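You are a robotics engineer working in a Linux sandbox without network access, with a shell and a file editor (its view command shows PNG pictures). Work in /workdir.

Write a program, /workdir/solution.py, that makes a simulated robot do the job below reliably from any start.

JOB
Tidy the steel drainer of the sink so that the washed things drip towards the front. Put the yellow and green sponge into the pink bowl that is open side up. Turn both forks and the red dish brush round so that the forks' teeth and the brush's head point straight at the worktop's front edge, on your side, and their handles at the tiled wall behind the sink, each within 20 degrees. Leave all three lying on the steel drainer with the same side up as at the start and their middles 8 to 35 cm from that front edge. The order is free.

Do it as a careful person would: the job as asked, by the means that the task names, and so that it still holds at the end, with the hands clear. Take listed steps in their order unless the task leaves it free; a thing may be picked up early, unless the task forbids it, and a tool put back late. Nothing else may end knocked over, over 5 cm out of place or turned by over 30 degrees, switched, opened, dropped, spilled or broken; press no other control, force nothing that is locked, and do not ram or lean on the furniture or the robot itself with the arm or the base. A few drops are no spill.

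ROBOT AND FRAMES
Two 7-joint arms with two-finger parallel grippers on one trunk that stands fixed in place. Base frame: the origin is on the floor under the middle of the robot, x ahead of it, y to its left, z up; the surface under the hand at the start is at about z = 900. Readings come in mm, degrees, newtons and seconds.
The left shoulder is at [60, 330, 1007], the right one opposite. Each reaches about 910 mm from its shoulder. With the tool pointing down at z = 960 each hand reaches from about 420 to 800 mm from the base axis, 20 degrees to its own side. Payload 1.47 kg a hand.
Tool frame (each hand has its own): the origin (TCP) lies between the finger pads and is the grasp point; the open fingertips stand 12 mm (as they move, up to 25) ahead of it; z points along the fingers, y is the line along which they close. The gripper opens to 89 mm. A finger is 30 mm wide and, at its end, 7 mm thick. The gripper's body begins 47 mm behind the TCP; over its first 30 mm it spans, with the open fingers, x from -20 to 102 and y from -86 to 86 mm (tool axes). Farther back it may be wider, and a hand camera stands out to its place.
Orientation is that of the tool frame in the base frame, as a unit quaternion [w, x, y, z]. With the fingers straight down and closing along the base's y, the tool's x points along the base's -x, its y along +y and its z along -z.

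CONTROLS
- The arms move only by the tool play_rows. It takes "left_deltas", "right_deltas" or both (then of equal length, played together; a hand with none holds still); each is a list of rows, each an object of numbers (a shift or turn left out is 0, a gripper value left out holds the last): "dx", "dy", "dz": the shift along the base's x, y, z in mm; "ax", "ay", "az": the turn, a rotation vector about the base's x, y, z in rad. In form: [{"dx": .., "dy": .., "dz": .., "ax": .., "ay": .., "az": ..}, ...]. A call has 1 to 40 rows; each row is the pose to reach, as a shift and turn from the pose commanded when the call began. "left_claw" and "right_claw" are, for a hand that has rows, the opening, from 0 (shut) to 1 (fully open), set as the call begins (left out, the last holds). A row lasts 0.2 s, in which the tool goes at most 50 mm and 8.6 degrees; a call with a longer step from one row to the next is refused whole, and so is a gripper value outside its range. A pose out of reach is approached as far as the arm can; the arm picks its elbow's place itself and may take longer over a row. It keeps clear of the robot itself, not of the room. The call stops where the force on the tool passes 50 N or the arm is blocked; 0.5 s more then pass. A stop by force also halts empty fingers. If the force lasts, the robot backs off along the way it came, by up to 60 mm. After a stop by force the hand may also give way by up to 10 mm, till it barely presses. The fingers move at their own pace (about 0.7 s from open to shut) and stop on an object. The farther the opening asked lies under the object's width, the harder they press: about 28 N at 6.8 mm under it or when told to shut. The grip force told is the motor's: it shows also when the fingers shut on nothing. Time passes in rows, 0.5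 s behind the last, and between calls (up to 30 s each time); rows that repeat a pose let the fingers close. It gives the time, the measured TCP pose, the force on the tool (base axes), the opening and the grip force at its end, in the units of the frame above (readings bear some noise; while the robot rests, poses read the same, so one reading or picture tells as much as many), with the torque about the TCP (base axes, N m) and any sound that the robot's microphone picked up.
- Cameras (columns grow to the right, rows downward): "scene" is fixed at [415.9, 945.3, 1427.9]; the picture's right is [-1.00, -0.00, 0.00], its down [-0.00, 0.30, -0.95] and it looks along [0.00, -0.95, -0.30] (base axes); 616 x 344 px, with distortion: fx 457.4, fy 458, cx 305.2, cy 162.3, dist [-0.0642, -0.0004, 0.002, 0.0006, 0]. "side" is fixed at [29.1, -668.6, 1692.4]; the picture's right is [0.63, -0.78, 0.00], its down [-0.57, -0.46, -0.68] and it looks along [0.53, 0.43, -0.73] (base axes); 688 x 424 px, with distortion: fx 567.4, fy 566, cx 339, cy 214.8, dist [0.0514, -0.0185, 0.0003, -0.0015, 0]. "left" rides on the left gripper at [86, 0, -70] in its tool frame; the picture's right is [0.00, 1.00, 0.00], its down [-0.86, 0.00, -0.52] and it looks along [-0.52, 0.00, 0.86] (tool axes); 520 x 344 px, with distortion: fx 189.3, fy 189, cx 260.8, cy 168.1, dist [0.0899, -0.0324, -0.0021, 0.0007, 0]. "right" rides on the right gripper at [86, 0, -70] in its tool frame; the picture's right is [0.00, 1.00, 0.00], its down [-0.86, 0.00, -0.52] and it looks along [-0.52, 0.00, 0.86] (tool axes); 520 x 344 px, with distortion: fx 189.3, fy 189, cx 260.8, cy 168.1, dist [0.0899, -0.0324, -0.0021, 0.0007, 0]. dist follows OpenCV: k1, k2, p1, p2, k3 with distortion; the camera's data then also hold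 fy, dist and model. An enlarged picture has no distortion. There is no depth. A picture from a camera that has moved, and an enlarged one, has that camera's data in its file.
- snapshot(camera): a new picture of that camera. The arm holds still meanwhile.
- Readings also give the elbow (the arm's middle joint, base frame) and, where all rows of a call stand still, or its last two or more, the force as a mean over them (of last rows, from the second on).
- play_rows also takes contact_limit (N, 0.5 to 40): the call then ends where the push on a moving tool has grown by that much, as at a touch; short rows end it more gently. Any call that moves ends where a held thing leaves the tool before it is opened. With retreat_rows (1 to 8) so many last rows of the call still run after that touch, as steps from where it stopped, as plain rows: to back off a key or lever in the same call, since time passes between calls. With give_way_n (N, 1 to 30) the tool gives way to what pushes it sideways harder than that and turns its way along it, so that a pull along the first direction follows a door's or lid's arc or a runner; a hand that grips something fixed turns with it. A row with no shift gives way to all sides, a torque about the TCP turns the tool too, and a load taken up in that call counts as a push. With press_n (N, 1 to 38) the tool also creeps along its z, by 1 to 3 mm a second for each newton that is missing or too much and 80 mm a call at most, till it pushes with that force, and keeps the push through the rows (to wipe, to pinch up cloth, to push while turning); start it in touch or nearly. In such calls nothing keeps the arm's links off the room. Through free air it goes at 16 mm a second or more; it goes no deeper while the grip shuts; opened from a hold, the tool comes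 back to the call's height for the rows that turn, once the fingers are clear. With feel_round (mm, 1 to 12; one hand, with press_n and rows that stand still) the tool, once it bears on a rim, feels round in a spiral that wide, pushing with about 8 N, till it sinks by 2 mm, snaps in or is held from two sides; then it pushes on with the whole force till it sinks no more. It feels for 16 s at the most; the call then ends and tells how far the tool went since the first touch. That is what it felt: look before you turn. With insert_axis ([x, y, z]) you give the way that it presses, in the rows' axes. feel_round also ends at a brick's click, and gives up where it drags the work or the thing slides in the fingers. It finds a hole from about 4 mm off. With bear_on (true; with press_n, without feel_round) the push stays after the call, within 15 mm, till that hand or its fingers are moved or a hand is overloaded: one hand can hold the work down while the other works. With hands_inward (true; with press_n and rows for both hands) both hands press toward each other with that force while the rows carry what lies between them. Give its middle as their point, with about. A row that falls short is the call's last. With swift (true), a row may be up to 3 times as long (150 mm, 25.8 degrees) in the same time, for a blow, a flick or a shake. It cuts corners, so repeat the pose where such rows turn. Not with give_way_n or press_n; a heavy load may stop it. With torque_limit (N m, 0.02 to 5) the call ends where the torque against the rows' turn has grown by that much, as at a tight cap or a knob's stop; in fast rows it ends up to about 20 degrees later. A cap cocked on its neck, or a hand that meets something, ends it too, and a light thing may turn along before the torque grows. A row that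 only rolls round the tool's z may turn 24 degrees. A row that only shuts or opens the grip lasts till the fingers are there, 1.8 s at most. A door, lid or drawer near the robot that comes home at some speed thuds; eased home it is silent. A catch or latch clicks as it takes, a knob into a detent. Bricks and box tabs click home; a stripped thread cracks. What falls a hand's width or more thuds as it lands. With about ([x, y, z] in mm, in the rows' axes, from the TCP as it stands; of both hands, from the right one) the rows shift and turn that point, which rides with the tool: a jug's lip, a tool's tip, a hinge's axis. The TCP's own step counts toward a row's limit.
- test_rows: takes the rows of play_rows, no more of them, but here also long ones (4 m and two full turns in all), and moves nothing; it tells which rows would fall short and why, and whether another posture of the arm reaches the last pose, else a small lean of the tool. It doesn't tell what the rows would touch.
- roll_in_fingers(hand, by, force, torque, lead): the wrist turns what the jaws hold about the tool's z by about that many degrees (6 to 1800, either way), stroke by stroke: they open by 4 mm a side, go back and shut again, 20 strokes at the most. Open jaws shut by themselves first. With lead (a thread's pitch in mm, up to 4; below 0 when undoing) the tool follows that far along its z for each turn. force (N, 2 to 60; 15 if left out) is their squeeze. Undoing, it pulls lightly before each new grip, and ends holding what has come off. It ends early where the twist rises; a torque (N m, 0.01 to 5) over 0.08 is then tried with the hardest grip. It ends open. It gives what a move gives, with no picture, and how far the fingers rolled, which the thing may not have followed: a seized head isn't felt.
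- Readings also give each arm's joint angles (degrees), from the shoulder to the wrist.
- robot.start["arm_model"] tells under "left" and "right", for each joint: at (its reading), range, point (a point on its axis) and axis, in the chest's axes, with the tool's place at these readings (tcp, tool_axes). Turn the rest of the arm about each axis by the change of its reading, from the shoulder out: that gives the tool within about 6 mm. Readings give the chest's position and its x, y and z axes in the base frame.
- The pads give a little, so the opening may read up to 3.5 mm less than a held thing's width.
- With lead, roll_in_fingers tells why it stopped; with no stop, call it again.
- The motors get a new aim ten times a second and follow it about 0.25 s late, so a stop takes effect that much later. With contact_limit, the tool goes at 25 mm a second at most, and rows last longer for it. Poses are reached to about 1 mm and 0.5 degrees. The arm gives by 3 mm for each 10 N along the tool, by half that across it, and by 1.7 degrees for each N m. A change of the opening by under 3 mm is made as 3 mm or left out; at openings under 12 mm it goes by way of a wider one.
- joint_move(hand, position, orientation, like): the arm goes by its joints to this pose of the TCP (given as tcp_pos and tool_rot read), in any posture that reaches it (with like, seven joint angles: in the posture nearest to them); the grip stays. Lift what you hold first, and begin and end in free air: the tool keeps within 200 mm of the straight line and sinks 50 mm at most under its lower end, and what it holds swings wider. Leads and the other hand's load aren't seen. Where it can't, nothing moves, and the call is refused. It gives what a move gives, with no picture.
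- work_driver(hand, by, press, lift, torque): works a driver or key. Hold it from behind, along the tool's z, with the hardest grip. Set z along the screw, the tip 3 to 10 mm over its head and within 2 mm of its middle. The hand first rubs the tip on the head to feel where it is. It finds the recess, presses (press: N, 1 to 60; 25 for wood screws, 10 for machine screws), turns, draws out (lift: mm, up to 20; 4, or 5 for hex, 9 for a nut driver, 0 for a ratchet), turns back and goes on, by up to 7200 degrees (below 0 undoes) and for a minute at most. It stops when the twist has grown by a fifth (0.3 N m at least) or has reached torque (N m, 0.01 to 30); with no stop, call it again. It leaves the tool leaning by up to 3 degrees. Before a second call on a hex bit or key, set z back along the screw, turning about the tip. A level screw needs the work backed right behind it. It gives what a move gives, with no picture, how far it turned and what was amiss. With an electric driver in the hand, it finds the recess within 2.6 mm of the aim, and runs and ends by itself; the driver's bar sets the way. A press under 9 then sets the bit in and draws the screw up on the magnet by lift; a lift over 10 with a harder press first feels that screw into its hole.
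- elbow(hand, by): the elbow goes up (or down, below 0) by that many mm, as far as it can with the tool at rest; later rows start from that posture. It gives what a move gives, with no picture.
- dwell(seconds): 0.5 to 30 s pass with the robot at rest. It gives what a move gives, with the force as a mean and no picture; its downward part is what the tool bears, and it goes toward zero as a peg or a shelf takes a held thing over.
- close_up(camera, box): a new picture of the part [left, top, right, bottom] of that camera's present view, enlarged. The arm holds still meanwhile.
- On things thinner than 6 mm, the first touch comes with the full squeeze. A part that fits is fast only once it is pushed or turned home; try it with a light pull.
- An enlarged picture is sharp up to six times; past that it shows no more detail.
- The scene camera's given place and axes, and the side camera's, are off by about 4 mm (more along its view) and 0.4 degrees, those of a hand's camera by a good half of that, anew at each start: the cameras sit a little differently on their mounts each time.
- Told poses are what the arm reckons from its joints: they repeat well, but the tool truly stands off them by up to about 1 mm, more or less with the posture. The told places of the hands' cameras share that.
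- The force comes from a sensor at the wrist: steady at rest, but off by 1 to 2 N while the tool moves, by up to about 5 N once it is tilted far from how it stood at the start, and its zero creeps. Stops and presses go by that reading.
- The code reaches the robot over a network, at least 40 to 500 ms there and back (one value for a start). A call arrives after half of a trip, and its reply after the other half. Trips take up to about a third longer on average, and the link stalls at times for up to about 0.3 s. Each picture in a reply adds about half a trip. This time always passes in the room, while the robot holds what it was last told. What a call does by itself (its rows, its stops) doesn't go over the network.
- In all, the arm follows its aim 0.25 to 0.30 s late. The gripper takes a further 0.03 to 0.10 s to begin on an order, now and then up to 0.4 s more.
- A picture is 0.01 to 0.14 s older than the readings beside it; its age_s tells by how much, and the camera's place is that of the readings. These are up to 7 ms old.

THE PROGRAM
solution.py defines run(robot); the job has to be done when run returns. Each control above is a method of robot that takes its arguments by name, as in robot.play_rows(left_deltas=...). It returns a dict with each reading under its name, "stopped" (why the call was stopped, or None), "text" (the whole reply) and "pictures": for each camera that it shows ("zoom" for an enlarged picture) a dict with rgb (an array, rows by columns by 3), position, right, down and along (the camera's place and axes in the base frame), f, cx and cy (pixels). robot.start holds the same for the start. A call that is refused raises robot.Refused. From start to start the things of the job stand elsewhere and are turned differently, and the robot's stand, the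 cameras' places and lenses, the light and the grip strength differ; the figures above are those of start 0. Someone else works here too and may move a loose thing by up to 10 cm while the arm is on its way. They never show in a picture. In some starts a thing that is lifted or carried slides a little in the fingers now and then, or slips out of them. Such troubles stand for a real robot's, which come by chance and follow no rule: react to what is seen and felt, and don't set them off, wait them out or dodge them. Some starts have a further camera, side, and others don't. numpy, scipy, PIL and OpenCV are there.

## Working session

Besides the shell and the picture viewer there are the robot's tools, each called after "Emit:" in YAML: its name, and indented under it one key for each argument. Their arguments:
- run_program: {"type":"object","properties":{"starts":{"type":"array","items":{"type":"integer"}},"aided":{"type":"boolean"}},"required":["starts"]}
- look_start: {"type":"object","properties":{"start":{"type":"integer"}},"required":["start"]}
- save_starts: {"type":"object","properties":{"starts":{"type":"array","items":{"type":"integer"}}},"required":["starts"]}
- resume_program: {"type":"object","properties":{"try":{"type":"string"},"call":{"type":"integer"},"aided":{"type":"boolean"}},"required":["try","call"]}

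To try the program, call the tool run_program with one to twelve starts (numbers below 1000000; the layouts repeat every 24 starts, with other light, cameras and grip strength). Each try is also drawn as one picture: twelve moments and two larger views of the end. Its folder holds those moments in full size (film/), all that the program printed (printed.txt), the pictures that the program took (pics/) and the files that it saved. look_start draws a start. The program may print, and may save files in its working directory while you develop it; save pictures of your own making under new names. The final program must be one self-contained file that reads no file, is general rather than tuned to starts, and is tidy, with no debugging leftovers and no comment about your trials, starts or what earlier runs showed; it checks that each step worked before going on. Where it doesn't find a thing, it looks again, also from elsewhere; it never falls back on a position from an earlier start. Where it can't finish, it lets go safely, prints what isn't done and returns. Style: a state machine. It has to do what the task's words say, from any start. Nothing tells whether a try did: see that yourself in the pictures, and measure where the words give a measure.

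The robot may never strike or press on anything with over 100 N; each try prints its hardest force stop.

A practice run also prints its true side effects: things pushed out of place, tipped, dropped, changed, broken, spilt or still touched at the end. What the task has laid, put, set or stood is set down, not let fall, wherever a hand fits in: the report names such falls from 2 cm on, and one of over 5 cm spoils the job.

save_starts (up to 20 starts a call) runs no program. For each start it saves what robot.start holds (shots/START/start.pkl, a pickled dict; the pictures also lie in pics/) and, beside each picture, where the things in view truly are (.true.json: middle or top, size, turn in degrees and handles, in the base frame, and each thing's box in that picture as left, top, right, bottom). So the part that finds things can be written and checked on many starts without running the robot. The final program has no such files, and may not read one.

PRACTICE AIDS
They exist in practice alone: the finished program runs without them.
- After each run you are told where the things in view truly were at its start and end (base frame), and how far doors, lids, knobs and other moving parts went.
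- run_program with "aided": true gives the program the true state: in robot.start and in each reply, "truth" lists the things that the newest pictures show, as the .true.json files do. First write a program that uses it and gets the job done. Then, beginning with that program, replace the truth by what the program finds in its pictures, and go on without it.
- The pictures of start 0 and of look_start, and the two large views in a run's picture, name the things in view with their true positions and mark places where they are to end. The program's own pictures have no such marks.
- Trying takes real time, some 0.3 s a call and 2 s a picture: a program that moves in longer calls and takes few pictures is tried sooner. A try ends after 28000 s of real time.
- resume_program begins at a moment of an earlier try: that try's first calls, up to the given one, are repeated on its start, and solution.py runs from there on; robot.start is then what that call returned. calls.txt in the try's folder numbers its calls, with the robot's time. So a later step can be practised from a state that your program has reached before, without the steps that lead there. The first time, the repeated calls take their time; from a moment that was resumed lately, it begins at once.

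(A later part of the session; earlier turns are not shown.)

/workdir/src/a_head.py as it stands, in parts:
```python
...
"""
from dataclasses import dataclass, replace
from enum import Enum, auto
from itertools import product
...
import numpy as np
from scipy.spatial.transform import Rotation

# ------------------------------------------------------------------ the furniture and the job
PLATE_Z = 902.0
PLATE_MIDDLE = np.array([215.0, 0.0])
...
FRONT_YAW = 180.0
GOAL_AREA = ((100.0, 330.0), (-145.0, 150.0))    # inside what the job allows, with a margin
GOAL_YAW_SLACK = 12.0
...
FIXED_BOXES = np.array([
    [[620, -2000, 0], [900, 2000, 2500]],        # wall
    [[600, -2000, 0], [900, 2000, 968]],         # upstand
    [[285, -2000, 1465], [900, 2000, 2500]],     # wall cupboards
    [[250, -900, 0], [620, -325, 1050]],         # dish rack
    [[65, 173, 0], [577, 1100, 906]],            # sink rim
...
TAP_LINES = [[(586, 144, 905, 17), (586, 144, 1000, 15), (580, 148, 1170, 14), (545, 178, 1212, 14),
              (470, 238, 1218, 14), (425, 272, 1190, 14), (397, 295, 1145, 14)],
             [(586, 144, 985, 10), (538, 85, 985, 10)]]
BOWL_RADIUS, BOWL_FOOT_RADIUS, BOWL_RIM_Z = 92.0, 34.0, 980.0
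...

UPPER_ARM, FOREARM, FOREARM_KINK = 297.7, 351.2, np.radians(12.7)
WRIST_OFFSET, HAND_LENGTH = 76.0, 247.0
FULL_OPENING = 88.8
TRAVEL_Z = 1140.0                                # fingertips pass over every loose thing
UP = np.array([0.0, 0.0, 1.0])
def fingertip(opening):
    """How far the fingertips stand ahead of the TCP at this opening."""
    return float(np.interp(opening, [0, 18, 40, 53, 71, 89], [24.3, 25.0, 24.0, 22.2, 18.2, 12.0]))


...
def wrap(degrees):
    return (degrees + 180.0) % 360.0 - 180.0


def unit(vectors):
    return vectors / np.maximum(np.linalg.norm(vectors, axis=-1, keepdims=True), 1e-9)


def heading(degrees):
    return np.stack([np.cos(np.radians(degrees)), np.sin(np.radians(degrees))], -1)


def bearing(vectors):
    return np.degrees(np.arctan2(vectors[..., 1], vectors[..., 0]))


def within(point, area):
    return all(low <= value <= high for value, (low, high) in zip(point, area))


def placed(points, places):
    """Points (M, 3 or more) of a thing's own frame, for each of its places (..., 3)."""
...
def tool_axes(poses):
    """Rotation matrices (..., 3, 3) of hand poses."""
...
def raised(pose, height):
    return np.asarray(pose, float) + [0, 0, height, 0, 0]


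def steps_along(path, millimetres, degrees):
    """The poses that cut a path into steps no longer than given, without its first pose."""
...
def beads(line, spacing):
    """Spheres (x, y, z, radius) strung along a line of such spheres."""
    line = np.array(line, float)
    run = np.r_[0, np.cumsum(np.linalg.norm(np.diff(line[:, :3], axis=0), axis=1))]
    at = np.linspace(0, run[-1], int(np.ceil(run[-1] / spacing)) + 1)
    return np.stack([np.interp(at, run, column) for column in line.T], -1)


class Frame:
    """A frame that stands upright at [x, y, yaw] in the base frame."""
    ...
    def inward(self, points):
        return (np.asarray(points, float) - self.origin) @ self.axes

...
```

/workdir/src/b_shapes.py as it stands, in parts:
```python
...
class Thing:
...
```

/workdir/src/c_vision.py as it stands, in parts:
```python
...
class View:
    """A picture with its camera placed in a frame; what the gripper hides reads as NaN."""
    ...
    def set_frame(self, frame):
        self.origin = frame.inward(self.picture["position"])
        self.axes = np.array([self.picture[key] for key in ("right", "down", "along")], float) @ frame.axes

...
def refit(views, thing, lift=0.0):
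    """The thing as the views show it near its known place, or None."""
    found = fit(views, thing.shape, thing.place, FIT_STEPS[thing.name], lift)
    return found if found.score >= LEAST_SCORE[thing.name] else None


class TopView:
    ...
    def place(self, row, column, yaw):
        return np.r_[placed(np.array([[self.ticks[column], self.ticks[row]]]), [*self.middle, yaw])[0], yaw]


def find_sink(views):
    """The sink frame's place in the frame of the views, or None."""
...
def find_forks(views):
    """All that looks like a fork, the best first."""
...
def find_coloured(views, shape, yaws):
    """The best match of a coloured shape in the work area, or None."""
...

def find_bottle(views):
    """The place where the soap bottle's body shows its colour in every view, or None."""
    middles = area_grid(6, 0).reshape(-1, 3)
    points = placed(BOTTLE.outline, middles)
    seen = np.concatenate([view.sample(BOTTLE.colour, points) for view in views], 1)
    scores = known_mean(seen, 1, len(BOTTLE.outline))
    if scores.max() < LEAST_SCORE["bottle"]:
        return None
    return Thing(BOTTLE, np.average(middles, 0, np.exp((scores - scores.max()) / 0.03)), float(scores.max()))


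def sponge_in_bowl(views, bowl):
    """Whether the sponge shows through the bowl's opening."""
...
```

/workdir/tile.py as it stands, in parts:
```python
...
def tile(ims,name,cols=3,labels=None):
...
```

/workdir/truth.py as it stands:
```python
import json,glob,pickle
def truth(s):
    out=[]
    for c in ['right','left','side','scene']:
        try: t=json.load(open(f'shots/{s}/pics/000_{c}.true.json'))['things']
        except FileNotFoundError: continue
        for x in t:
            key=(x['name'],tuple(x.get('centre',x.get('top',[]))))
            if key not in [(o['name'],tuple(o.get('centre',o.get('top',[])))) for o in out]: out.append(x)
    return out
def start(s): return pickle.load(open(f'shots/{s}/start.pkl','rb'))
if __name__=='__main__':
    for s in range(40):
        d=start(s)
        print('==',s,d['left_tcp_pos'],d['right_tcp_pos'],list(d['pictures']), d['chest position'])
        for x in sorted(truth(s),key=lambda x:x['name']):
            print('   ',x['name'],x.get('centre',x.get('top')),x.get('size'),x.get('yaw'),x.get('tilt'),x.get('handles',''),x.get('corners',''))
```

View /workdir/start0/pics/000_side.png

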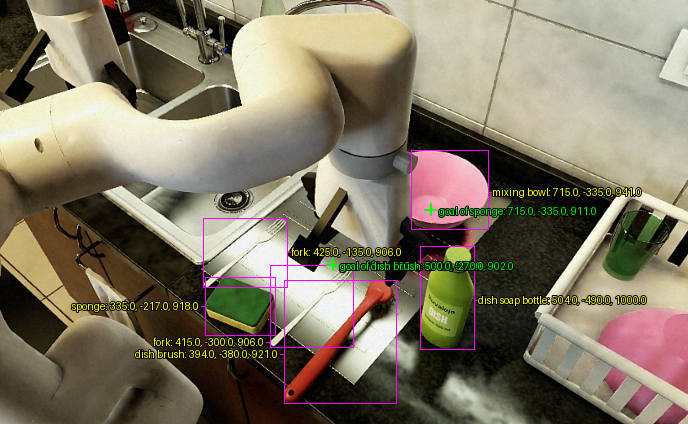

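```bash
cd /workdir && cat > src/d_plan.py <<'EOF'
# ------------------------------------------------------------------ planning

@dataclass(frozen=True)
class Handling:
    """How a kind of thing is gripped; of each choice, the first is the best."""
    offsets: tuple       # along the thing, from its middle
    openings: tuple      # on the way down
    leans: tuple
    tip_z: float         # where the fingertips end up
    squeeze: float       # the opening asked for the grip
    held: tuple          # what the opening reads with the thing in it
    release: float       # the opening that lets it go


HANDLING = {
    "fork": Handling((0, -15, 10, -30, -45), (31, 23, 17), (0, 8, -8), PLATE_Z, 0, (3.5, 15), 28),
    "brush": Handling((-10, -25, 5, -40, 20), (54, 44, 36), (0, 12, -12, 24, -24), 908.5, 0, (12, 32), 48),
    "sponge": Handling((0, -12, 12), (FULL_OPENING, 76), (0, 12, -12, 24, -24), 908.0, 42, (34, 64), 70),
}
LANES = {"fork": (200.0, 105.0), "brush": (205.0, -70.0)}     # where they are best laid
PIVOTS = [(200, 30), (200, -20), (160, 0), (160, 70), (240, 60), (120, 30), (120, 100), (260, -20)]
HEIGHTS = (0, 12, 25, 45, 70, 85, 110, 150, 190)              # tried in turn above the least one
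LIFT, STRADDLE, HOVER = 22.0, 40.0, 100.0                     # heights above a grasp
BOWL_ENTRY_Z = 960.0
WAY_MARGIN = 10.0
MOST_STRETCH, MOST_TWIST = 640.0, 172.0


def hand_spheres(opening):
    """The hand as spheres in the tool frame."""
    inner, tip = opening / 2, fingertip(opening)
    spheres = [(0, 0, -110, 46), (0, 0, -160, 46), (0, 0, -205, 46), (0, 0, -HAND_LENGTH, 50),
               (-47, 0, -107, 30), (50, 0, -90, 25)]
    for side in (-1, 1):
        spheres += [(0, side * 28, -75, 30), (88, side * 18, -76, 27),
                    (0, side * (inner + 27), tip - 68, 17), (0, side * (inner + 12), tip - 46, 15)]
        spheres += [(across, side * (inner + half), tip - back, half + 0.5) for across in (-11, 0, 11)
                    for back, half in ((3, 3.5), (12, 4.5), (22, 6), (32, 7.5))]
    return np.array(spheres, float)


def in_hand(thing, pose):
    """A thing's spheres in the tool frame of a pose."""
    spheres = thing.spheres()
    return np.column_stack([(spheres[:, :3] - pose[:3]) @ tool_axes(pose), spheres[:, 3]])


def crowding(gaps, wanted):
    """The cost of having less room than wanted: endless with none."""
    return np.where(gaps > 0, 4 * np.maximum(1 - gaps / wanted, 0) ** 2, np.inf)


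class Room:
    """What the arm can reach from its shoulder, between the furniture and some loose things."""

    def __init__(self, shoulder, things):
        self.shoulder = shoulder
        self.bowls = [thing for thing in things if thing.shape is BOWL]
        self.obstacles = np.vstack([beads(line, 20) for line in TAP_LINES]
                                   + [thing.spheres() for thing in things if thing.shape is not BOWL])

    def posture(self, poses, axes):
        """The wrist, the forearm's direction and whether the joints allow it, with the elbow up."""
        def square_to(vectors, axis):
            return unit(vectors - np.sum(vectors * axis, -1, keepdims=True) * axis)

        flange = poses[:, :3] - HAND_LENGTH * axes[..., 2]
        forearm = unit(flange - self.shoulder)
        for _ in range(3):
            outward = square_to(forearm, axes[..., 2])
            wrist = flange - WRIST_OFFSET * outward
            stretch = np.linalg.norm(wrist - self.shoulder, axis=-1, keepdims=True)
            cosine = (stretch ** 2 + FOREARM ** 2 - UPPER_ARM ** 2) / (2 * stretch * FOREARM)
            bend = np.arccos(np.clip(cosine, -1, 1)) + FOREARM_KINK
            way = unit(wrist - self.shoulder)
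            forearm = np.cos(bend) * way - np.sin(bend) * square_to(UP, way)
        twist = poses[:, 3] - bearing(flange - self.shoulder)
        twist += wrap(bearing(np.einsum("ni,nij->nj", outward, axes)) - twist)
        return wrist, forearm, (stretch[:, 0] < MOST_STRETCH) & (np.abs(twist) < MOST_TWIST)

    def gaps(self, poses, body):
        """The least gap around the arm and the spheres on its tool at each pose; -inf out of reach."""
        poses = np.atleast_2d(poses)
        axes = tool_axes(poses)
        wrist, forearm, allowed = self.posture(poses, axes)
        links = wrist[:, None] - np.array([0, 70, 140, 210])[:, None] * forearm[:, None]
        centres = np.concatenate([poses[:, None, :3] + body[:, :3] @ axes.transpose(0, 2, 1), links], 1)
        points = centres[allowed].reshape(-1, 3)
        nearest = (cdist(points, self.obstacles[:, :3]) - self.obstacles[:, 3]).min(1)
        for low, high in FIXED_BOXES:
            nearest = np.minimum(nearest, np.linalg.norm(points - np.clip(points, low, high), axis=1))
        for bowl in self.bowls:
            wall = np.array([BOWL_RADIUS - BOWL_FOOT_RADIUS, BOWL_RIM_Z - PLATE_Z])
            radius = np.linalg.norm(points[:, :2] - bowl.place[:2], axis=1)
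            local = np.column_stack([radius - BOWL_FOOT_RADIUS, points[:, 2] - PLATE_Z])
            on_wall = np.clip(local @ wall / (wall @ wall), 0, 1)[:, None] * wall
            nearest = np.minimum(nearest, np.linalg.norm(local - on_wall, axis=1) - 3)
        gaps = np.full(len(poses), -np.inf)
        gaps[allowed] = (nearest.reshape(-1, centres.shape[1]) - np.r_[body[:, 3], 65, 58, 58, 58]).min(1)
        return gaps

    def pulled_in(self, pose, body):
        """The first pose with room on the way from this one toward the shoulder, or None."""
        pose = np.asarray(pose, float)
        poses = pose + np.arange(0, 300, 10)[:, None] * np.r_[unit(self.shoulder[:2] - pose[:2]), 0, 0, 0]
        free = poses[self.gaps(poses, body) > WAY_MARGIN + 2]
        return free[0] if len(free) else None

    def route(self, begin, end, body, least_z):
        """The lowest free way up from one pose, across and down to another, or None."""
        for z in least_z + np.array(HEIGHTS):
            up, down = (raised(pose, max(z - pose[2], 0)) for pose in (begin, end))
            if self.gaps([up, down], body).min() < WAY_MARGIN - 2:
                continue
            if self.gaps(steps_along([down, end], 10, 5), body).min() <= 0:
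                continue
            pivots = sorted(PIVOTS, key=lambda p: np.hypot(*(up[:2] - p)) + np.hypot(*(down[:2] - p)))
            detours = [[np.r_[pivot, z, up[3:]], np.r_[pivot, z, down[3:]]] for pivot in pivots]
            for detour in [[], [np.r_[down[:3], up[3:]]], *detours]:
                way = [up, *detour, down]
                if self.gaps(steps_along(way, 15, 7), body).min() > WAY_MARGIN:
                    return way
        return None


@dataclass(frozen=True)
class Plan:
    thing: Thing
    grasp: np.ndarray
    opening: float
    way: list = None
    drop: np.ndarray = None
    cost: float = 0.0


def grasps(room, thing):
    """The ways to grip a thing that have room, as plans without a delivery, the best first."""
    handling = HANDLING[thing.name]
    tip = fingertip(np.mean(handling.held))
    plans = []
    for (i, offset), (j, opening), lean in product(enumerate(handling.offsets), enumerate(handling.openings),
                                                   handling.leans):
        z = handling.tip_z + tip * np.cos(np.radians(lean)) + 15 * np.sin(np.radians(abs(lean)))
        point = thing.place[:2] + offset * heading(thing.place[2])
        poses = np.array([(*point, z, thing.place[2] + turn, lean) for turn in (-360, -180, 0, 180, 360)])
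        gaps = np.min([room.gaps(poses + [0, 0, height, 0, 0], hand_spheres(opening))
                       for height in (0, STRADDLE / 2, STRADDLE)], 0)
        costs = 0.25 * i + 0.4 * j + abs(lean) / 8 + np.abs(poses[:, 3]) / 400 + crowding(gaps, 12)
        plans += [Plan(thing, pose, opening, cost=cost) for pose, cost in zip(poses, costs) if np.isfinite(cost)]
    return sorted(plans, key=lambda plan: plan.cost)


def drainer_drops(room, plan):
    """Poses that lay the gripped utensil on the drainer, head to the front, and their costs."""
    thing, grasp = plan.thing, plan.grasp
    spots = np.array(list(product(np.arange(125, 290, 25.0), np.arange(-135, 136, 10.0), (0, -5, 5), (-360, 0, 360))))
    turns = wrap(FRONT_YAW - thing.place[2]) + spots[:, 2] + spots[:, 3]
    arm = placed((grasp[:2] - thing.place[:2])[None], np.column_stack([spots[:, :2], turns]))[:, 0]
    poses = np.column_stack([arm, np.tile(grasp[2:], (len(spots), 1)) + np.outer(turns, [0, 1, 0])])
    body = np.vstack([hand_spheres(HANDLING[thing.name].release), in_hand(thing, grasp)])
    gaps = np.minimum(room.gaps(poses, body), room.gaps(raised(poses, LIFT), body))
    astray = np.abs(spots[:, :2] - LANES[thing.name]) @ [1 / 150, 1 / 120]
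    return poses, astray + np.abs(spots[:, 2]) / 8 + np.abs(turns) / 400 + crowding(gaps, 45)


def bowl_drops(room, plan):
    """Poses that bring the gripped sponge into the bowl, and their costs."""
    ways = np.array(list(product(np.arange(-165, 166, 15.0), (0, 10, 20, 28, 36))))
    tilts = ways[:, 1] - plan.grasp[4]
    offset = in_hand(plan.thing, plan.grasp)[:, 0].mean()
    points = room.bowls[0].place[:2] + (0.5 * tilts - offset)[:, None] * heading(ways[:, 0])
    poses = np.column_stack([points, np.full(len(ways), BOWL_ENTRY_Z), ways])
    body = hand_spheres(HANDLING["sponge"].release)
    gaps = np.min([room.gaps(raised(poses, height), body) for height in (0, 35, 70)], 0)
    return poses, np.abs(tilts) / 15 + np.abs(ways[:, 0]) / 200 + crowding(gaps, 20)


def with_delivery(room, plan, begin):
    """The plan with the best drop and a way there from a pose, or None."""
    poses, costs = (bowl_drops if plan.thing.name == "sponge" else drainer_drops)(room, plan)
    body = np.vstack([hand_spheres(np.mean(HANDLING[plan.thing.name].held)), in_hand(plan.thing, plan.grasp)])
    for index in np.argsort(costs)[:min(6, np.isfinite(costs).sum())]:
        way = room.route(begin, poses[index], body, plan.grasp[2] + LIFT)
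        if way:
            cost = plan.cost + costs[index] + (way[-1][2] - plan.grasp[2]) / 25
            return replace(plan, way=way, drop=poses[index], cost=cost)
    return None


def plan_for(room, thing):
    """The best whole plan for a thing, or None."""
    best, tries = {}, Counter()
    for grasp in grasps(room, thing):
        side = round(grasp.grasp[3])
        if side not in best and tries[side] < 5:
            tries[side] += 1
            plan = with_delivery(room, grasp, grasp.grasp)
            if plan:
                best[side] = plan
    return min(best.values(), key=lambda plan: plan.cost, default=None)


EOF
cat > src/e_arm.py <<'EOF'
# ------------------------------------------------------------------ moving

BRISK, GENTLE, FEELING = (35.0, 8.0), (18.0, 6.0), (4.0, 2.0)     # mm and degrees a row
ROWS_A_CALL = 20                                                  # keeps a call's turn under half a round


class Hitch(Exception):
    """A step did not go as planned."""


def tool_of(reading, hand):
    """A hand's opening, TCP and axes in the base frame."""
    w, *xyz = reading[f"{hand}_tool_rot"]
    return (reading[f"{hand}_opening"], np.array(reading[f"{hand}_tcp_pos"], float),
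            Rotation.from_quat([*xyz, w]).as_matrix())


def views_of(reading, frame):
    return [View(picture, frame, *(tool_of(reading, camera) if camera in SHOULDERS else ()))
            for camera, picture in reading["pictures"].items()]


class Arm:
    """One arm, whose poses are given in a frame."""

    def __init__(self, robot, hand):
        self.robot, self.hand = robot, hand
        self.reading = robot.start
        self.frame = Frame()

    @property
    def shoulder(self):
        return self.frame.inward(SHOULDERS[self.hand])

    @property
    def opening(self):
        return self.reading[f"{self.hand}_opening"]

    @property
    def pose(self):
        _, tcp, axes = tool_of(self.reading, self.hand)
        tcp, axes = self.frame.inward(tcp), self.frame.axes.T @ axes
        last_joint = self.reading[f"{self.hand}_joint angles"][6]
        wound = bearing(tcp - self.shoulder) + (last_joint if self.hand == "left" else -last_joint)
        yaw = wound + wrap(bearing(axes[:, 1]) + 90 - wound)
        return np.r_[tcp, yaw, np.degrees(np.arctan2(axes[2, 0], -axes[2, 2]))]

    def play(self, rows, **options):
        rows = [dict(zip(("dx", "dy", "dz", "ax", "ay", "az"), map(float, row))) for row in rows]
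        self.reading = self.robot.play_rows(**{f"{self.hand}_deltas": rows}, **options)
        return self.reading["stopped"]

    def move(self, goal, pace=BRISK, touch=None):
        """Goes straight to a pose. With touch (N) it may end at a contact, and tells whether it did."""
        poses = steps_along([self.pose, goal], *pace)
        for part in np.array_split(poses, np.ceil(len(poses) / ROWS_A_CALL)):
            _, tcp, axes = tool_of(self.reading, self.hand)
            turns = Rotation.from_matrix(self.frame.axes @ tool_axes(part) @ axes.T).as_rotvec()
            stopped = self.play(np.hstack([self.frame.outward(part[:, :3]) - tcp, turns]),
                                **({"contact_limit": touch} if touch else {}))
            if stopped and touch:
                return True
            if stopped:
                raise Hitch(stopped)
            error = self.pose - part[-1]
            if np.linalg.norm(error[:3]) > 8 or np.abs(error[3:]).max() > 5:
                raise Hitch("the arm fell short of its pose")
        return False

    def follow(self, way, pace=BRISK):
        for pose in way:
            if np.abs(pose - self.pose).max() > 1:
                self.move(pose, pace)

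    def grip(self, opening):
        self.play([np.zeros(6)] * 2, **{f"{self.hand}_claw": min(opening / FULL_OPENING, 1.0)})

    def holds(self, handling):
        low, high = handling.held
        return low < self.opening < high and self.reading[f"{self.hand}_finger_force"] > 3

    def look(self, camera=None):
        self.reading = self.robot.snapshot(camera=camera or self.hand)
        return views_of(self.reading, self.frame)


EOF
cat > src/f_job.py <<'EOF'
# ------------------------------------------------------------------ the job

SURVEY_POSES = [(215, -30, TRAVEL_Z, 0, 15), (215, 100, TRAVEL_Z, 0, 15), (200, 0, TRAVEL_Z, 0, 42)]
FURTHER_POSES = [[(150, -150, TRAVEL_Z, 0, 20), (130, 30, TRAVEL_Z, 0, 5), (280, 40, TRAVEL_Z, 0, 15)],
                 [(200, 40, TRAVEL_Z, 70, 25), (200, -60, TRAVEL_Z, -70, 25), (260, -100, TRAVEL_Z, 0, 40)]]
CLEAR_Z = 1030.0                                 # fingertips pass over all but the bottle
SURE_FORK_SCORE = 0.55
MOST_ROUNDS, MOST_HITCHES = 24, 12


class State(Enum):
    PREPARE = auto()
    SURVEY = auto()
    CHOOSE = auto()
    APPROACH = auto()
    GRASP = auto()
    CARRY = auto()
    SET_DOWN = auto()
    RECOVER = auto()
    FINISH = auto()


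@dataclass
class Scene:
    """What the last survey showed."""
    things: list
    sponge_home: bool = False

    @classmethod
    def seen_in(cls, views):
        bowl = find_coloured(views, BOWL, [0])
        sponge_home = bool(bowl) and sponge_in_bowl(views, bowl)
        sponge = None if sponge_home else find_sponge(views)
        forks = sorted(find_forks(views)[:2], key=lambda fork: -fork.place[1])
        brush = find_coloured(views, BRUSH, range(0, 360, 10))
        return cls([thing for thing in (sponge, *forks, brush, bowl, find_bottle(views)) if thing], sponge_home)

    def named(self, name):
        return [thing for thing in self.things if thing.name == name]

    def missing(self):
        wanted = {"sponge": 0 if self.sponge_home else 1, "bowl": 1, "fork": 2, "brush": 1}
        return [name for name, count in wanted.items() for _ in range(count - len(self.named(name)))]

    def doubtful(self):
        return bool(self.missing() or not self.named("bottle")
                    or any(fork.score < SURE_FORK_SCORE for fork in self.named("fork")))

    def untidy(self):
        """The things that still have to be moved, in the order to try them."""
        def lies_right(thing):
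            return within(thing.place, GOAL_AREA) and abs(wrap(thing.place[2] - FRONT_YAW)) < GOAL_YAW_SLACK
        return [thing for thing in self.things
                if thing.name == "sponge" or (thing.name in LANES and not lies_right(thing))]

    def update(self, old, new):
        self.things = [new if thing is old else thing for thing in self.things]


class Job:
    """The state machine: each state's method does one step, checks it and names the next state."""

    def __init__(self, robot):
        self.robot = robot
        self.arm = self.plan = None
        self.scene = Scene([])
        self.rounds = self.hitches = 0
        self.steps = {State.PREPARE: self.prepare, State.SURVEY: self.survey, State.CHOOSE: self.choose,
                      State.APPROACH: self.approach, State.GRASP: self.grasp, State.CARRY: self.carry,
                      State.SET_DOWN: self.set_down, State.RECOVER: self.recover}

    def run(self):
        state = State.PREPARE
        while state is not State.FINISH:
            try:
                state = self.steps[state]()
            except (Hitch, self.robot.Refused) as hitch:
                print(f"{state.name}: {hitch}")
                self.hitches += 1
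                state = State.RECOVER if self.arm and self.hitches <= MOST_HITCHES else State.FINISH
        self.finish()

    def room(self, without=None):
        return Room(self.arm.shoulder, [thing for thing in self.scene.things if thing is not without])

    def go_near(self, pose, least_z):
        """Takes the empty hand to a pose, or as near to it as there is room."""
        room, body = self.room(), hand_spheres(self.arm.opening)
        goal = room.pulled_in(pose, body)
        way = None if goal is None else room.route(self.arm.pose, goal, body, least_z)
        if not way:
            raise Hitch("no free way for the hand")
        self.arm.follow([*way, goal])

    def prepare(self):
        """Finds the sink, takes the nearer arm for the job and parks the other."""
        arms = [Arm(self.robot, hand) for hand in SHOULDERS]
        views = views_of(self.robot.start, Frame())
        sink = find_sink(views)
        for arm in arms:
            if not sink:
                arm.move(np.r_[arm.pose[:3], 0, 30])
                views += arm.look() + arm.look("scene")
                sink = find_sink(views)
        if not sink:
            raise Hitch("the sink is not to be seen")
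        frame = Frame(sink.place)
        middle = frame.outward([*PLATE_MIDDLE, PLATE_Z])
        self.arm, idle = sorted(arms, key=lambda arm: np.linalg.norm(arm.shoulder - middle))
        self.arm.frame = frame
        idle.move(np.r_[PARKING_X, idle.shoulder[1], PARKING_Z, 0.6 * idle.pose[3], 0])
        return State.SURVEY

    def survey(self):
        """Looks over the drainer, from more places as long as something is in doubt."""
        views = []
        for poses in [SURVEY_POSES, *FURTHER_POSES]:
            for pose in poses:
                self.go_near(pose, CLEAR_Z)
                if self.arm.opening < FULL_OPENING - 5:
                    self.arm.grip(FULL_OPENING)
                views += self.arm.look()
            if poses is SURVEY_POSES:
                self.settle_frame(views)
            self.scene = Scene.seen_in(views)
            if not self.scene.doubtful():
                break
        return State.CHOOSE

    def settle_frame(self, views):
        """Fits the sink frame anew to close views of it."""
        sink = refit(views, Thing(SINK, np.zeros(3), 0.0))
        if sink:
            old = self.arm.frame
            self.arm.frame = Frame([*old.outward([*sink.place[:2], 0])[:2], old.place[2] + sink.place[2]])
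            for view in views:
                view.set_frame(self.arm.frame)

    def choose(self):
        self.rounds += 1
        if self.rounds > MOST_ROUNDS:
            return State.FINISH
        for thing in self.scene.untidy():
            if thing.name != "sponge" or self.scene.named("bowl"):
                self.plan = plan_for(self.room(without=thing), thing)
                if self.plan:
                    return State.APPROACH
        return State.FINISH

    def approach(self):
        """Hovers over the thing and makes sure, from close by, that it still lies there."""
        thing = self.plan.thing
        self.arm.grip(self.plan.opening)
        self.go_near(raised(self.plan.grasp, HOVER), CLEAR_Z)
        seen = refit(self.arm.look(), thing)
        if not seen or np.linalg.norm(seen.place[:2] - thing.place[:2]) > 12:
            print(f"The {thing.name} is not where it was: looking again.")
            return State.SURVEY
        self.scene.update(thing, seen)
        self.plan = plan_for(self.room(without=seen), seen) or self.plan
        return State.GRASP

    def grasp(self):
        arm, plan, handling = self.arm, self.plan, HANDLING[self.plan.thing.name]
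        if abs(arm.opening - plan.opening) > 3:
            arm.grip(plan.opening)
        way = self.room(without=plan.thing).route(arm.pose, plan.grasp, hand_spheres(plan.opening),
                                                  plan.grasp[2] + STRADDLE)
        if not way:
            raise Hitch(f"no free way to the {plan.thing.name}")
        arm.follow(way, GENTLE)
        on_plate = handling.tip_z <= PLATE_Z
        arm.move(raised(plan.grasp, -6 if on_plate else 0), FEELING, touch=3)
        if arm.pose[2] > plan.grasp[2] + 7:
            raise Hitch(f"the fingers met something on their way to the {plan.thing.name}")
        if on_plate:
            arm.move(raised(arm.pose, 0.5))
        arm.grip(handling.squeeze)
        if not arm.holds(handling):
            raise Hitch(f"the fingers did not get the {plan.thing.name}")
        return State.CARRY

    def carry(self):
        """Brings the thing over its place; the bowl is looked at again from there."""
        plan = self.plan
        self.arm.follow(plan.way, GENTLE)
        if not self.arm.holds(HANDLING[plan.thing.name]):
            raise Hitch(f"the {plan.thing.name} has slipped out")
        if plan.thing.name != "sponge":
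            return State.SET_DOWN
        bowl, views = self.scene.named("bowl")[0], self.arm.look()
        seen = find_coloured(views, BOWL, [0])
        if not seen:
            raise Hitch("the bowl is not to be seen")
        if np.linalg.norm(seen.place[:2] - bowl.place[:2]) < 8:
            return State.SET_DOWN
        self.scene.update(bowl, seen)
        self.plan = with_delivery(self.room(without=plan.thing), plan, self.arm.pose) or plan
        if self.plan is plan:
            raise Hitch("no free way to the bowl")
        return State.CARRY

    def set_down(self):
        """Lowers the thing until it bears, lets it go and backs out; the next survey checks it."""
        arm, plan = self.arm, self.plan
        above = arm.pose
        arm.move(raised(plan.drop, -30 if plan.thing.name == "sponge" else -6), FEELING, touch=3)
        arm.grip(HANDLING[plan.thing.name].release)
        self.plan = None
        arm.move(above, GENTLE)
        return State.SURVEY

    def recover(self):
        self.let_go()
        return State.SURVEY

    def let_go(self):
        """Sets down what the hand still holds, right where it is, and lifts the hand off it."""
        arm, plan = self.arm, self.plan
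        self.plan = None
        if plan and arm.holds(HANDLING[plan.thing.name]):
            arm.move(np.r_[arm.pose[:2], plan.grasp[2] - 6, arm.pose[3:]], FEELING, touch=3)
        if plan and arm.opening < HANDLING[plan.thing.name].release - 3:
            arm.grip(HANDLING[plan.thing.name].release)
        if arm.pose[2] < CLEAR_Z:
            arm.move(raised(arm.pose, LIFT), GENTLE)

    def finish(self):
        if self.arm:
            try:
                self.let_go()
                if self.arm.pose[2] < TRAVEL_Z - 10:
                    self.go_near(SURVEY_POSES[0], CLEAR_Z)
            except (Hitch, self.robot.Refused) as hitch:
                print(f"The hand could not be taken clear: {hitch}")
        left = ([f"{name} not found" for name in self.scene.missing()]
                + [f"{thing.name} not in its place" for thing in self.scene.untidy()])
        print("Not done: " + ", ".join(left) + "." if left else "The drainer is tidy.")


def run(robot):
    Job(robot).run()
EOF
python3 - <<'EOF'
import re
p='/workdir/src/a_head.py';s=open(p).read()
s=s.replace("from dataclasses import dataclass, replace\n","from collections import Counter\nfrom dataclasses import dataclass, replace\n")
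s=s.replace("from scipy.spatial.transform import Rotation\n","from scipy.spatial.distance import cdist\nfrom scipy.spatial.transform import Rotation\n")
s=s.replace("UPPER_ARM, FOREARM,",'SHOULDERS = {"left": (60.0, 330.0, 1007.0), "right": (60.0, -330.0, 1007.0)}\nPARKING_X, PARKING_Z = 330.0, 1230.0\nUPPER_ARM, FOREARM,',1)
open(p,'w').write(s)
p='/workdir/src/c_vision.py';s=open(p).read()
s=s.replace('''def find_bottle(views):''','''def find_sponge(views):
    sponges = [find_coloured(views, shape, range(0, 180, 15)) for shape in (SPONGE, SPONGE_FLIPPED)]
    return max(filter(None, sponges), key=lambda sponge: sponge.score, default=None)


def find_bottle(views):''')
open(p,'w').write(s)
EOF
cat > core.py <<'EOF'
import glob,os
_d=os.path.dirname(os.path.abspath(__file__))
SRC=''.join(open(f).read() for f in sorted(glob.glob(_d+'/src/[a-f]_*.py')))
exec(compile(SRC,'core_src','exec'))
from truth import truth,start
def trueframe(T):
    t=[x for x in T if x['name']=='steel drainer'][0];a=t['yaw']+90
    return np.r_[np.array(t['top'][:2])-215*heading(a),a]
def truethings(T,F):
    out=[]
    for x in T:
        n=x['name']
        if 'centre' not in x: continue
        p=F.inward(x['centre'])
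        if n=='fork': out.append(Thing(FORK,np.r_[p[:2],wrap(x['yaw']+90-F.place[2])],1))
        if n=='dish brush': out.append(Thing(BRUSH,np.r_[p[:2],wrap(x['yaw']-F.place[2])],1))
        if n=='mixing bowl': out.append(Thing(BOWL,np.r_[p[:2],0],1))
        if n=='dish soap bottle': out.append(Thing(BOTTLE,np.r_[p[:2],0],1))
        if n=='sponge':
            if 'corners' in x:
                c=np.array(x['corners'])[:,:2];e=[c[1]-c[0],c[2]-c[1]];a=bearing(max(e,key=np.linalg.norm))
            else: a=x['yaw']+(0 if x['size'][0]>x['size'][1] else 90)
            out.append(Thing(SPONGE,np.r_[p[:2],(a-F.place[2])%180],1))
    return out
np.set_printoptions(precision=1,suppress=True,linewidth=200)
EOF
cat > t_plan.py <<'EOF'
from core import *
import time,sys
for s in map(int,sys.argv[1:]) if sys.argv[1:] else range(24):
    T=truth(s);F=Frame(trueframe(T));th=truethings(T,F)
    if s==21: th.append(Thing(BOTTLE,np.array([252.,-220,0]),1))
    sh=F.inward(SHOULDERS['left' if s==21 else 'right'])
    order=[t for t in th if t.name=='sponge']+sorted([t for t in th if t.name=='fork'],key=lambda t:-t.place[1])+[t for t in th if t.name=='brush']
    print('==',s)
    for t in order:
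        t0=time.time()
        p=plan_for(Room(sh,[x for x in th if x is not t]),t)
        if p is None: print('  ',t.name,t.place,'NO PLAN',round(time.time()-t0,1));continue
        print('  ',t.name,t.place,'grasp',p.grasp,p.opening,'drop',p.drop,'z',round(p.way[-1][2]-p.grasp[2]),'via',[w[:2] for w in p.way[1:-1]][:1],'cost %.1f'%p.cost,'%.1fs'%(time.time()-t0))
        th=[x for x in th if x is not t]
        if t.name!='sponge':
            turn=p.drop[3]-p.grasp[3]
            th.append(Thing(t.shape,np.r_[placed((t.place[:2]-p.grasp[:2])[None],[*p.drop[:2],turn])[0],t.place[2]+turn],1))
EOF
python3 t_plan.py
```

```text
== 0
   sponge [ 50.   53.  104.8] grasp [ 50.   53.  930.8 -75.2   0. ] 88.8 drop [430. -65. 960.   0.   0.] z 92 via [] cost 4.3 0.2s
   fork [140. 135.   0.] grasp [140.  135.  926.7   0.    0. ] 31 drop [200.  105.  926.7 180.    0. ] z 22 via [] cost 1.3 0.2s
   fork [130. -30.   0.] grasp [130.  -30.  926.7   0.    0. ] 31 drop [200.   35.  926.7 180.    0. ] z 22 via [array([200.,  35.])] cost 1.9 0.1s
   brush [ 109. -110.    0.] grasp [  99.  -110.   933.3 -180.     0. ] 54 drop [185.  -65.  933.3   0.    0. ] z 172 via [] cost 8.0 0.4s
== 1
   sponge [155.   56.  163.8] grasp [155.   56.  930.8 -16.2   0. ] 88.8 drop [ 489. -139.  960.    0.   10.] z 107 via [] cost 5.5 0.1s
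   fork [127. 135.   0.] grasp [127.  135.  926.7   0.    0. ] 31 drop [200.  105.  926.7 180.    0. ] z 22 via [] cost 1.3 0.1s
   fork [117. -30.   0.] grasp [117.  -30.  926.7   0.    0. ] 31 drop [200.   45.  926.7 180.    0. ] z 22 via [] cost 2.1 0.1s
   brush [ 122. -119.  -14.] grasp [  97.7 -113.   933.3  -14.     0. ] 54 drop [ 250.   -75.   933.3 -180.     0. ] z 212 via [array([250., -75.])] cost 9.7 1.4s
== 2
   sponge [64.  91.  65.4] grasp [ 64.   91.  930.8  65.4   0. ] 88.8 drop [ 434. -142.  960.    0.   20.] z 107 via [] cost 6.5 0.2s
   fork [224.  99.  90.] grasp [224.   99.  926.7 -90.    0. ] 31 drop [200.  105.  926.7   0.    0. ] z 22 via [] cost 1.3 0.2s
   fork [187. -30.   0.] grasp [187.  -30.  926.7   0.    0. ] 31 drop [200.   35.  926.7 180.    0. ] z 22 via [array([200.,  35.])] cost 1.9 0.1s
   brush [ 166. -110.    0.] grasp [ 156.  -110.   935.9 -180.   -12. ] 54 drop [160.  -75.  935.9   0.  -12. ] z 34 via [] cost 4.2 0.3s
== 3
   sponge [ 73.   16.  160.3] grasp [ 73.   16.  930.8 -19.7   0. ] 88.8 drop [440.  95. 960.   0.  10.] z 107 via [] cost 5.5 0.1s
   fork [217. 146.  -7.] grasp [217.  146.  926.7  -7.    0. ] 17 drop [200.  105.  926.7 180.    0. ] z 22 via [] cost 2.3 0.2s
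   fork [230. -81.  -2.] grasp [230.  -81.  926.7  -2.    0. ] 31 drop [200.   35.  926.7 180.    0. ] z 22 via [] cost 1.9 0.1s
   brush [ 167. -148.   -7.] grasp [ 157.1 -146.8  937.3 -187.   -24. ] 54 drop [210.  -65.  937.3   0.  -24. ] z 22 via [] cost 4.9 0.2s
== 4
   sponge [ 51.  49. 105.] grasp [ 51.   49.  930.8 -75.    0. ] 88.8 drop [529.  -55.7 960.  -60.   20. ] z 107 via [] cost 6.8 0.2s
   fork [127. 143.  -1.] grasp [127.  143.  926.7  -1.    0. ] 23 drop [200.  105.  926.7 180.    0. ] z 22 via [] cost 1.8 0.1s
   fork [136. -30.   0.] grasp [136.  -30.  926.7   0.    0. ] 31 drop [200.   45.  926.7 180.    0. ] z 22 via [array([200.,  45.])] cost 2.1 0.1s
   brush [ 115. -110.    0.] grasp [ 105.  -110.   933.3 -180.     0. ] 54 drop [210.  -65.  933.3   0.    0. ] z 172 via [array([210., -65.])] cost 7.9 0.4s
== 5
   sponge [327.   15.    8.3] grasp [327.   15.  930.8   8.3   0. ] 88.8 drop [ 527. -196.  960.    0.   28.] z 107 via [] cost 7.1 0.1s
   fork [237. 117.  17.] grasp [237.  117.  926.7  17.    0. ] 31 drop [200.  105.  926.7 180.    0. ] z 22 via [] cost 1.3 0.1s
   fork [216. -97.   0.] grasp [216.  -97.  926.7   0.    0. ] 31 drop [200.   35.  926.7 180.    0. ] z 22 via [] cost 1.9 0.1s
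   brush [ 195. -178.    0.] grasp [ 185.  -178.   933.3    0.     0. ] 54 drop [ 210.  -125.   933.3 -180.     0. ] z 22 via [array([ 210., -125.])] cost 1.8 0.2s
== 6
   sponge [170.   63.    9.7] grasp [170.   63.  930.8   9.7   0. ] 88.8 drop [424. -22. 960.   0.   0.] z 92 via [] cost 4.1 0.7s
   fork [168. 135.   0.] grasp [168.  135.  926.7   0.    0. ] 31 drop [200.  105.  926.7 180.    0. ] z 22 via [] cost 1.3 0.2s
   fork [158. -30.   0.] grasp [158.  -30.  926.7   0.    0. ] 31 drop [200.   35.  926.7 180.    0. ] z 22 via [array([200.,  35.])] cost 1.9 0.1s
   brush [ 137. -110.    0.] grasp [ 127.  -110.   933.3 -180.     0. ] 54 drop [185.  -75.  933.3   0.    0. ] z 172 via [] cost 8.1 0.4s
== 7
   sponge [304.   54.  178.7] grasp [304.   54.  930.8  -1.3   0. ] 88.8 drop [ 489. -141.  960.    0.   20.] z 107 via [] cost 6.4 0.1s
   fork [199. 151.   8.] grasp [154.4 144.7 926.7   8.    0. ] 17 drop [245.  105.  926.7 180.    0. ] z 22 via [] cost 3.2 0.1s
   fork [158. -83.   0.] grasp [143.  -83.  926.7   0.    0. ] 31 drop [215.   35.  926.7 180.    0. ] z 22 via [array([215.,  35.])] cost 2.4 0.1s
   brush [ 195. -133.    0.] grasp [ 185.  -133.   933.3 -180.     0. ] 54 drop [210.  -65.  933.3   0.    0. ] z 22 via [] cost 1.9 0.3s
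== 8
   sponge [ 68.   84.  155.7] grasp [ 68.   84.  930.8 -24.3   0. ] 88.8 drop [456.  34. 960.   0.  20.] z 107 via [] cost 6.4 0.1s
   fork [247.  88. -78.] grasp [247.   88.  926.7 102.    0. ] 31 drop [200.  105.  926.7   0.    0. ] z 22 via [] cost 1.4 0.1s
   fork [216. -78.   0.] grasp [216.  -78.  926.7   0.    0. ] 31 drop [200.   35.  926.7 180.    0. ] z 22 via [] cost 1.9 0.1s
   brush [ 195. -158.    0.] grasp [ 185.  -158.   933.3 -180.     0. ] 54 drop [210.  -65.  933.3   0.    0. ] z 22 via [] cost 1.9 0.3s
== 9
   sponge [225.   48.  100.9] grasp [225.   48.  930.8 -79.1   0. ] 88.8 drop [ 430. -141.  960.    0.    0.] z 92 via [] cost 4.3 0.1s
   fork [187. 135.   0.] grasp [187.  135.  926.7   0.    0. ] 31 drop [200.  105.  926.7 180.    0. ] z 22 via [] cost 1.3 0.2s
   fork [177. -30.   0.] grasp [177.  -30.  926.7   0.    0. ] 31 drop [200.   45.  926.7 180.    0. ] z 22 via [array([240.,  60.])] cost 2.4 0.1s
   brush [ 118. -111.   15.] grasp [ 108.3 -113.6  933.3 -165.     0. ] 54 drop [185.  -65.  933.3   0.    0. ] z 22 via [] cost 1.9 0.3s
== 10
   sponge [172.   28.  168.4] grasp [172.   28.  930.8 -11.6   0. ] 88.8 drop [533. -54. 960.   0.  28.] z 107 via [] cost 7.1 0.1s
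   fork [226. 114.   0.] grasp [226.  114.  926.7   0.    0. ] 31 drop [200.  105.  926.7 180.    0. ] z 22 via [] cost 1.3 0.2s
   fork [216. -51.   0.] grasp [216.  -51.  926.7   0.    0. ] 31 drop [200.   35.  926.7 180.    0. ] z 22 via [] cost 1.9 0.1s
   brush [ 195. -131.    0.] grasp [ 185.  -131.   933.3 -180.     0. ] 54 drop [210.  -65.  933.3   0.    0. ] z 22 via [] cost 1.9 0.3s
== 11
   sponge [64.  85.  73.8] grasp [ 64.   85.  930.8  73.8   0. ] 88.8 drop [528. -47. 960.   0.  36.] z 107 via [] cost 8.6 0.2s
   fork [226.  96.   0.] grasp [226.   96.  926.7   0.    0. ] 31 drop [200.  105.  926.7 180.    0. ] z 22 via [] cost 1.3 0.2s
   fork [222. -18.  33.] grasp [222.  -18.  926.7  33.    0. ] 31 drop [200.   35.  926.7 180.    0. ] z 22 via [] cost 1.9 0.1s
   brush [ 195. -149.    0.] grasp [ 185.  -149.   933.3 -180.     0. ] 54 drop [210.  -65.  933.3   0.    0. ] z 22 via [] cost 1.9 0.3s
== 12
   sponge [135.   52.  177.4] grasp [135.   52.  930.8  -2.6   0. ] 88.8 drop [ 426. -184.  960.    0.    0.] z 92 via [] cost 4.1 0.1s
   fork [175. 135.   0.] grasp [175.  135.  926.7   0.    0. ] 31 drop [200.  105.  926.7 180.    0. ] z 22 via [] cost 1.3 0.2s
   fork [165. -30.   0.] grasp [165.  -30.  926.7   0.    0. ] 31 drop [200.   45.  926.7 180.    0. ] z 22 via [array([200.,  45.])] cost 2.1 0.1s
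   brush [ 103. -178.   48.] grasp [  96.3 -185.4  933.3 -132.     0. ] 54 drop [210.  -65.  933.3   0.    0. ] z 34 via [array([200., -20.])] cost 2.1 0.3s
== 13
   sponge [ 45.   53.  105.4] grasp [ 45.   53.  930.8 -74.6   0. ] 88.8 drop [ 454. -117.  960.    0.   20.] z 107 via [] cost 6.5 0.1s
   fork [137. 135.   0.] grasp [137.  135.  926.7   0.    0. ] 31 drop [200.  105.  926.7 180.    0. ] z 22 via [] cost 1.3 0.1s
   fork [127. -30.   0.] grasp [127.  -30.  926.7   0.    0. ] 31 drop [200.   25.  926.7 175.    0. ] z 22 via [array([200.,  25.])] cost 2.6 0.1s
   brush [ 106. -110.    0.] grasp [  96.  -110.   933.3 -180.     0. ] 54 drop [185.  -65.  933.3   0.    0. ] z 172 via [] cost 8.0 0.4s
== 14
   sponge [143.   58.   77.8] grasp [143.   58.  930.8  77.8   0. ] 88.8 drop [424. -67. 960.   0.   0.] z 92 via [] cost 4.3 0.1s
   fork [190. 135.   0.] grasp [190.  135.  926.7   0.    0. ] 31 drop [200.  105.  926.7 180.    0. ] z 22 via [] cost 1.3 0.2s
   fork [208. -47.   0.] grasp [208.  -47.  926.7   0.    0. ] 31 drop [200.   45.  926.7 180.    0. ] z 22 via [array([200.,  45.])] cost 2.1 0.1s
   brush [ 159. -110.    0.] grasp [ 149.  -110.   933.3 -180.     0. ] 54 drop [185.  -65.  933.3   0.    0. ] z 22 via [] cost 2.2 0.3s
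== 15
   sponge [90.  56.  78.4] grasp [ 90.   56.  930.8  78.4   0. ] 88.8 drop [528. -35. 960.   0.  36.] z 107 via [] cost 8.6 0.1s
   fork [144. 135.   0.] grasp [144.  135.  926.7   0.    0. ] 31 drop [200.  105.  926.7 180.    0. ] z 22 via [] cost 1.3 0.2s
   fork [134. -30.   0.] grasp [134.  -30.  926.7   0.    0. ] 31 drop [200.   35.  926.7 180.    0. ] z 22 via [array([200.,  35.])] cost 1.9 0.1s
   brush [ 113. -110.    0.] grasp [  73.  -110.   933.3 -180.     0. ] 54 drop [240.  -65.  933.3   0.    0. ] z 107 via [] cost 6.0 0.4s
== 16
   sponge [284.   45.  152.6] grasp [284.   45.  930.8 -27.4   0. ] 88.8 drop [513. -38. 960.   0.  20.] z 107 via [] cost 6.4 0.2s
   fork [161. 135.   0.] grasp [161.  135.  926.7   0.    0. ] 31 drop [200.  105.  926.7 180.    0. ] z 22 via [] cost 1.3 0.2s
   fork [184. -41.   1.] grasp [184.  -41.  926.7   1.    0. ] 31 drop [200.   35.  926.7 180.    0. ] z 22 via [array([200.,  35.])] cost 1.9 0.1s
   brush [ 130. -110.    0.] grasp [ 120.  -110.   933.3 -180.     0. ] 54 drop [210.  -65.  933.3   0.    0. ] z 172 via [] cost 7.9 0.4s
== 17
   sponge [264.  -23.  169.7] grasp [264.  -23.  930.8 -10.3   0. ] 88.8 drop [ 514. -168.  960.    0.   20.] z 107 via [] cost 6.4 0.2s
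   fork [198. 124. 146.] grasp [198.  124.  926.7 -34.    0. ] 31 drop [200.  105.  926.7   0.    0. ] z 22 via [] cost 1.1 0.2s
   fork [216. -96.   0.] grasp [216.  -96.  926.7   0.    0. ] 31 drop [200.   35.  926.7 180.    0. ] z 22 via [] cost 1.9 0.1s
   brush [ 195. -178.    0.] grasp [ 185.  -178.   933.3    0.     0. ] 54 drop [ 210.  -125.   933.3 -180.     0. ] z 22 via [array([ 210., -125.])] cost 1.8 0.2s
== 18
   sponge [ 67.   33.  174.9] grasp [ 67.   33.  930.8  -5.1   0. ] 88.8 drop [419. -58. 960.   0.  10.] z 107 via [] cost 5.5 0.2s
   fork [187. 135.   0.] grasp [187.  135.  926.7   0.    0. ] 31 drop [200.  105.  926.7 180.    0. ] z 22 via [] cost 1.3 0.2s
   fork [177. -30.   0.] grasp [177.  -30.  926.7   0.    0. ] 31 drop [200.   25.  926.7 175.    0. ] z 22 via [array([200.,  25.])] cost 2.6 0.1s
   brush [ 156. -110.    0.] grasp [ 146.  -110.   933.3 -180.     0. ] 54 drop [160.  -65.  933.3   0.    0. ] z 34 via [] cost 2.7 0.3s
== 19
   sponge [231.  -15.    3.8] grasp [231.  -15.  930.8   3.8   0. ] 88.8 drop [533. -42. 960.   0.  28.] z 107 via [] cost 7.1 0.1s
   fork [188. 125.   8.] grasp [188.  125.  926.7   8.    0. ] 31 drop [200.  105.  926.7 180.    0. ] z 22 via [] cost 1.3 0.2s
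   fork [216. -82.   0.] grasp [ 216.   -82.   926.7 -180.     0. ] 31 drop [200.   35.  926.7   0.    0. ] z 22 via [] cost 2.4 0.2s
   brush [ 195. -162.    0.] grasp [ 185.  -162.   933.3    0.     0. ] 54 drop [ 210.   -75.   933.3 -180.     0. ] z 22 via [array([210., -75.])] cost 1.4 0.2s
== 20
   sponge [68.  50.  99.7] grasp [ 68.   50.  930.8 -80.3   0. ] 88.8 drop [518. -73. 960.   0.  36.] z 107 via [] cost 8.6 0.2s
   fork [159. 135.   0.] grasp [159.  135.  926.7   0.    0. ] 31 drop [200.  105.  926.7 180.    0. ] z 22 via [] cost 1.3 0.2s
   fork [223. -17.   4.] grasp [223.  -17.  926.7   4.    0. ] 31 drop [200.   25.  926.7 175.    0. ] z 22 via [array([200.,  25.])] cost 2.6 0.1s
   brush [ 226. -113.  -11.] grasp [ 216.2 -111.1  933.3  -11.     0. ] 54 drop [ 185.   -75.   933.3 -180.     0. ] z 212 via [array([185., -75.])] cost 9.3 0.3s
== 21
   sponge [246.1  48.1 172.3] grasp [234.2  49.7 930.8  -7.7   0. ] 88.8 drop [448.5 -10.  960.  -15.   36. ] z 107 via [] cost 9.2 0.4s
   fork [174.7 135.1   0. ] grasp [174.7 135.1 926.7   0.    0. ] 31 drop [ 200.   105.   926.7 -180.     0. ] z 22 via [] cost 1.3 0.2s
   fork [164.8 -30.4   0. ] grasp [164.8 -30.4 926.7   0.    0. ] 31 drop [ 200.    35.   926.7 -180.     0. ] z 22 via [array([240.,  60.])] cost 1.9 0.2s
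   brush [ 142.9 -110.3    0. ] grasp [ 102.9 -110.3  933.3    0.     0. ] 54 drop [ 240.   -45.   933.3 -180.     0. ] z 22 via [array([160.,   0.])] cost 2.3 0.2s
== 22
   sponge [166.   65.  167.7] grasp [166.   65.  930.8 -12.3   0. ] 88.8 drop [ 486. -169.  960.    0.   20.] z 107 via [] cost 6.4 0.2s
   fork [204. 135.   0.] grasp [204.  135.  926.7   0.    0. ] 31 drop [200.  105.  926.7 180.    0. ] z 22 via [] cost 1.3 0.2s
   fork [194. -30.   0.] grasp [194.  -30.  926.7   0.    0. ] 31 drop [200.   35.  926.7 180.    0. ] z 22 via [array([200.,  35.])] cost 1.9 0.1s
   brush [ 173. -110.    0.] grasp [ 163.  -110.   935.9 -180.   -12. ] 54 drop [210.  -75.  935.9   0.  -12. ] z 172 via [] cost 9.4 0.5s
== 23
   sponge [352.   54.  133.2] grasp [352.   54.  930.8 -46.8   0. ] 88.8 drop [ 519.4 -169.7  960.   -15.    36. ] z 107 via [] cost 8.6 0.2s
   fork [203. 135.   0.] grasp [203.  135.  926.7   0.    0. ] 31 drop [200.  105.  926.7 180.    0. ] z 22 via [] cost 1.3 0.2s
   fork [193. -30.   0.] grasp [193.  -30.  926.7   0.    0. ] 31 drop [200.   35.  926.7 180.    0. ] z 22 via [array([200.,  35.])] cost 1.9 0.1s
   brush [ 172. -110.    0.] grasp [ 147.  -110.   935.9 -180.   -12. ] 54 drop [225.  -75.  935.9   0.  -12. ] z 132 via [] cost 8.0 0.9s
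```

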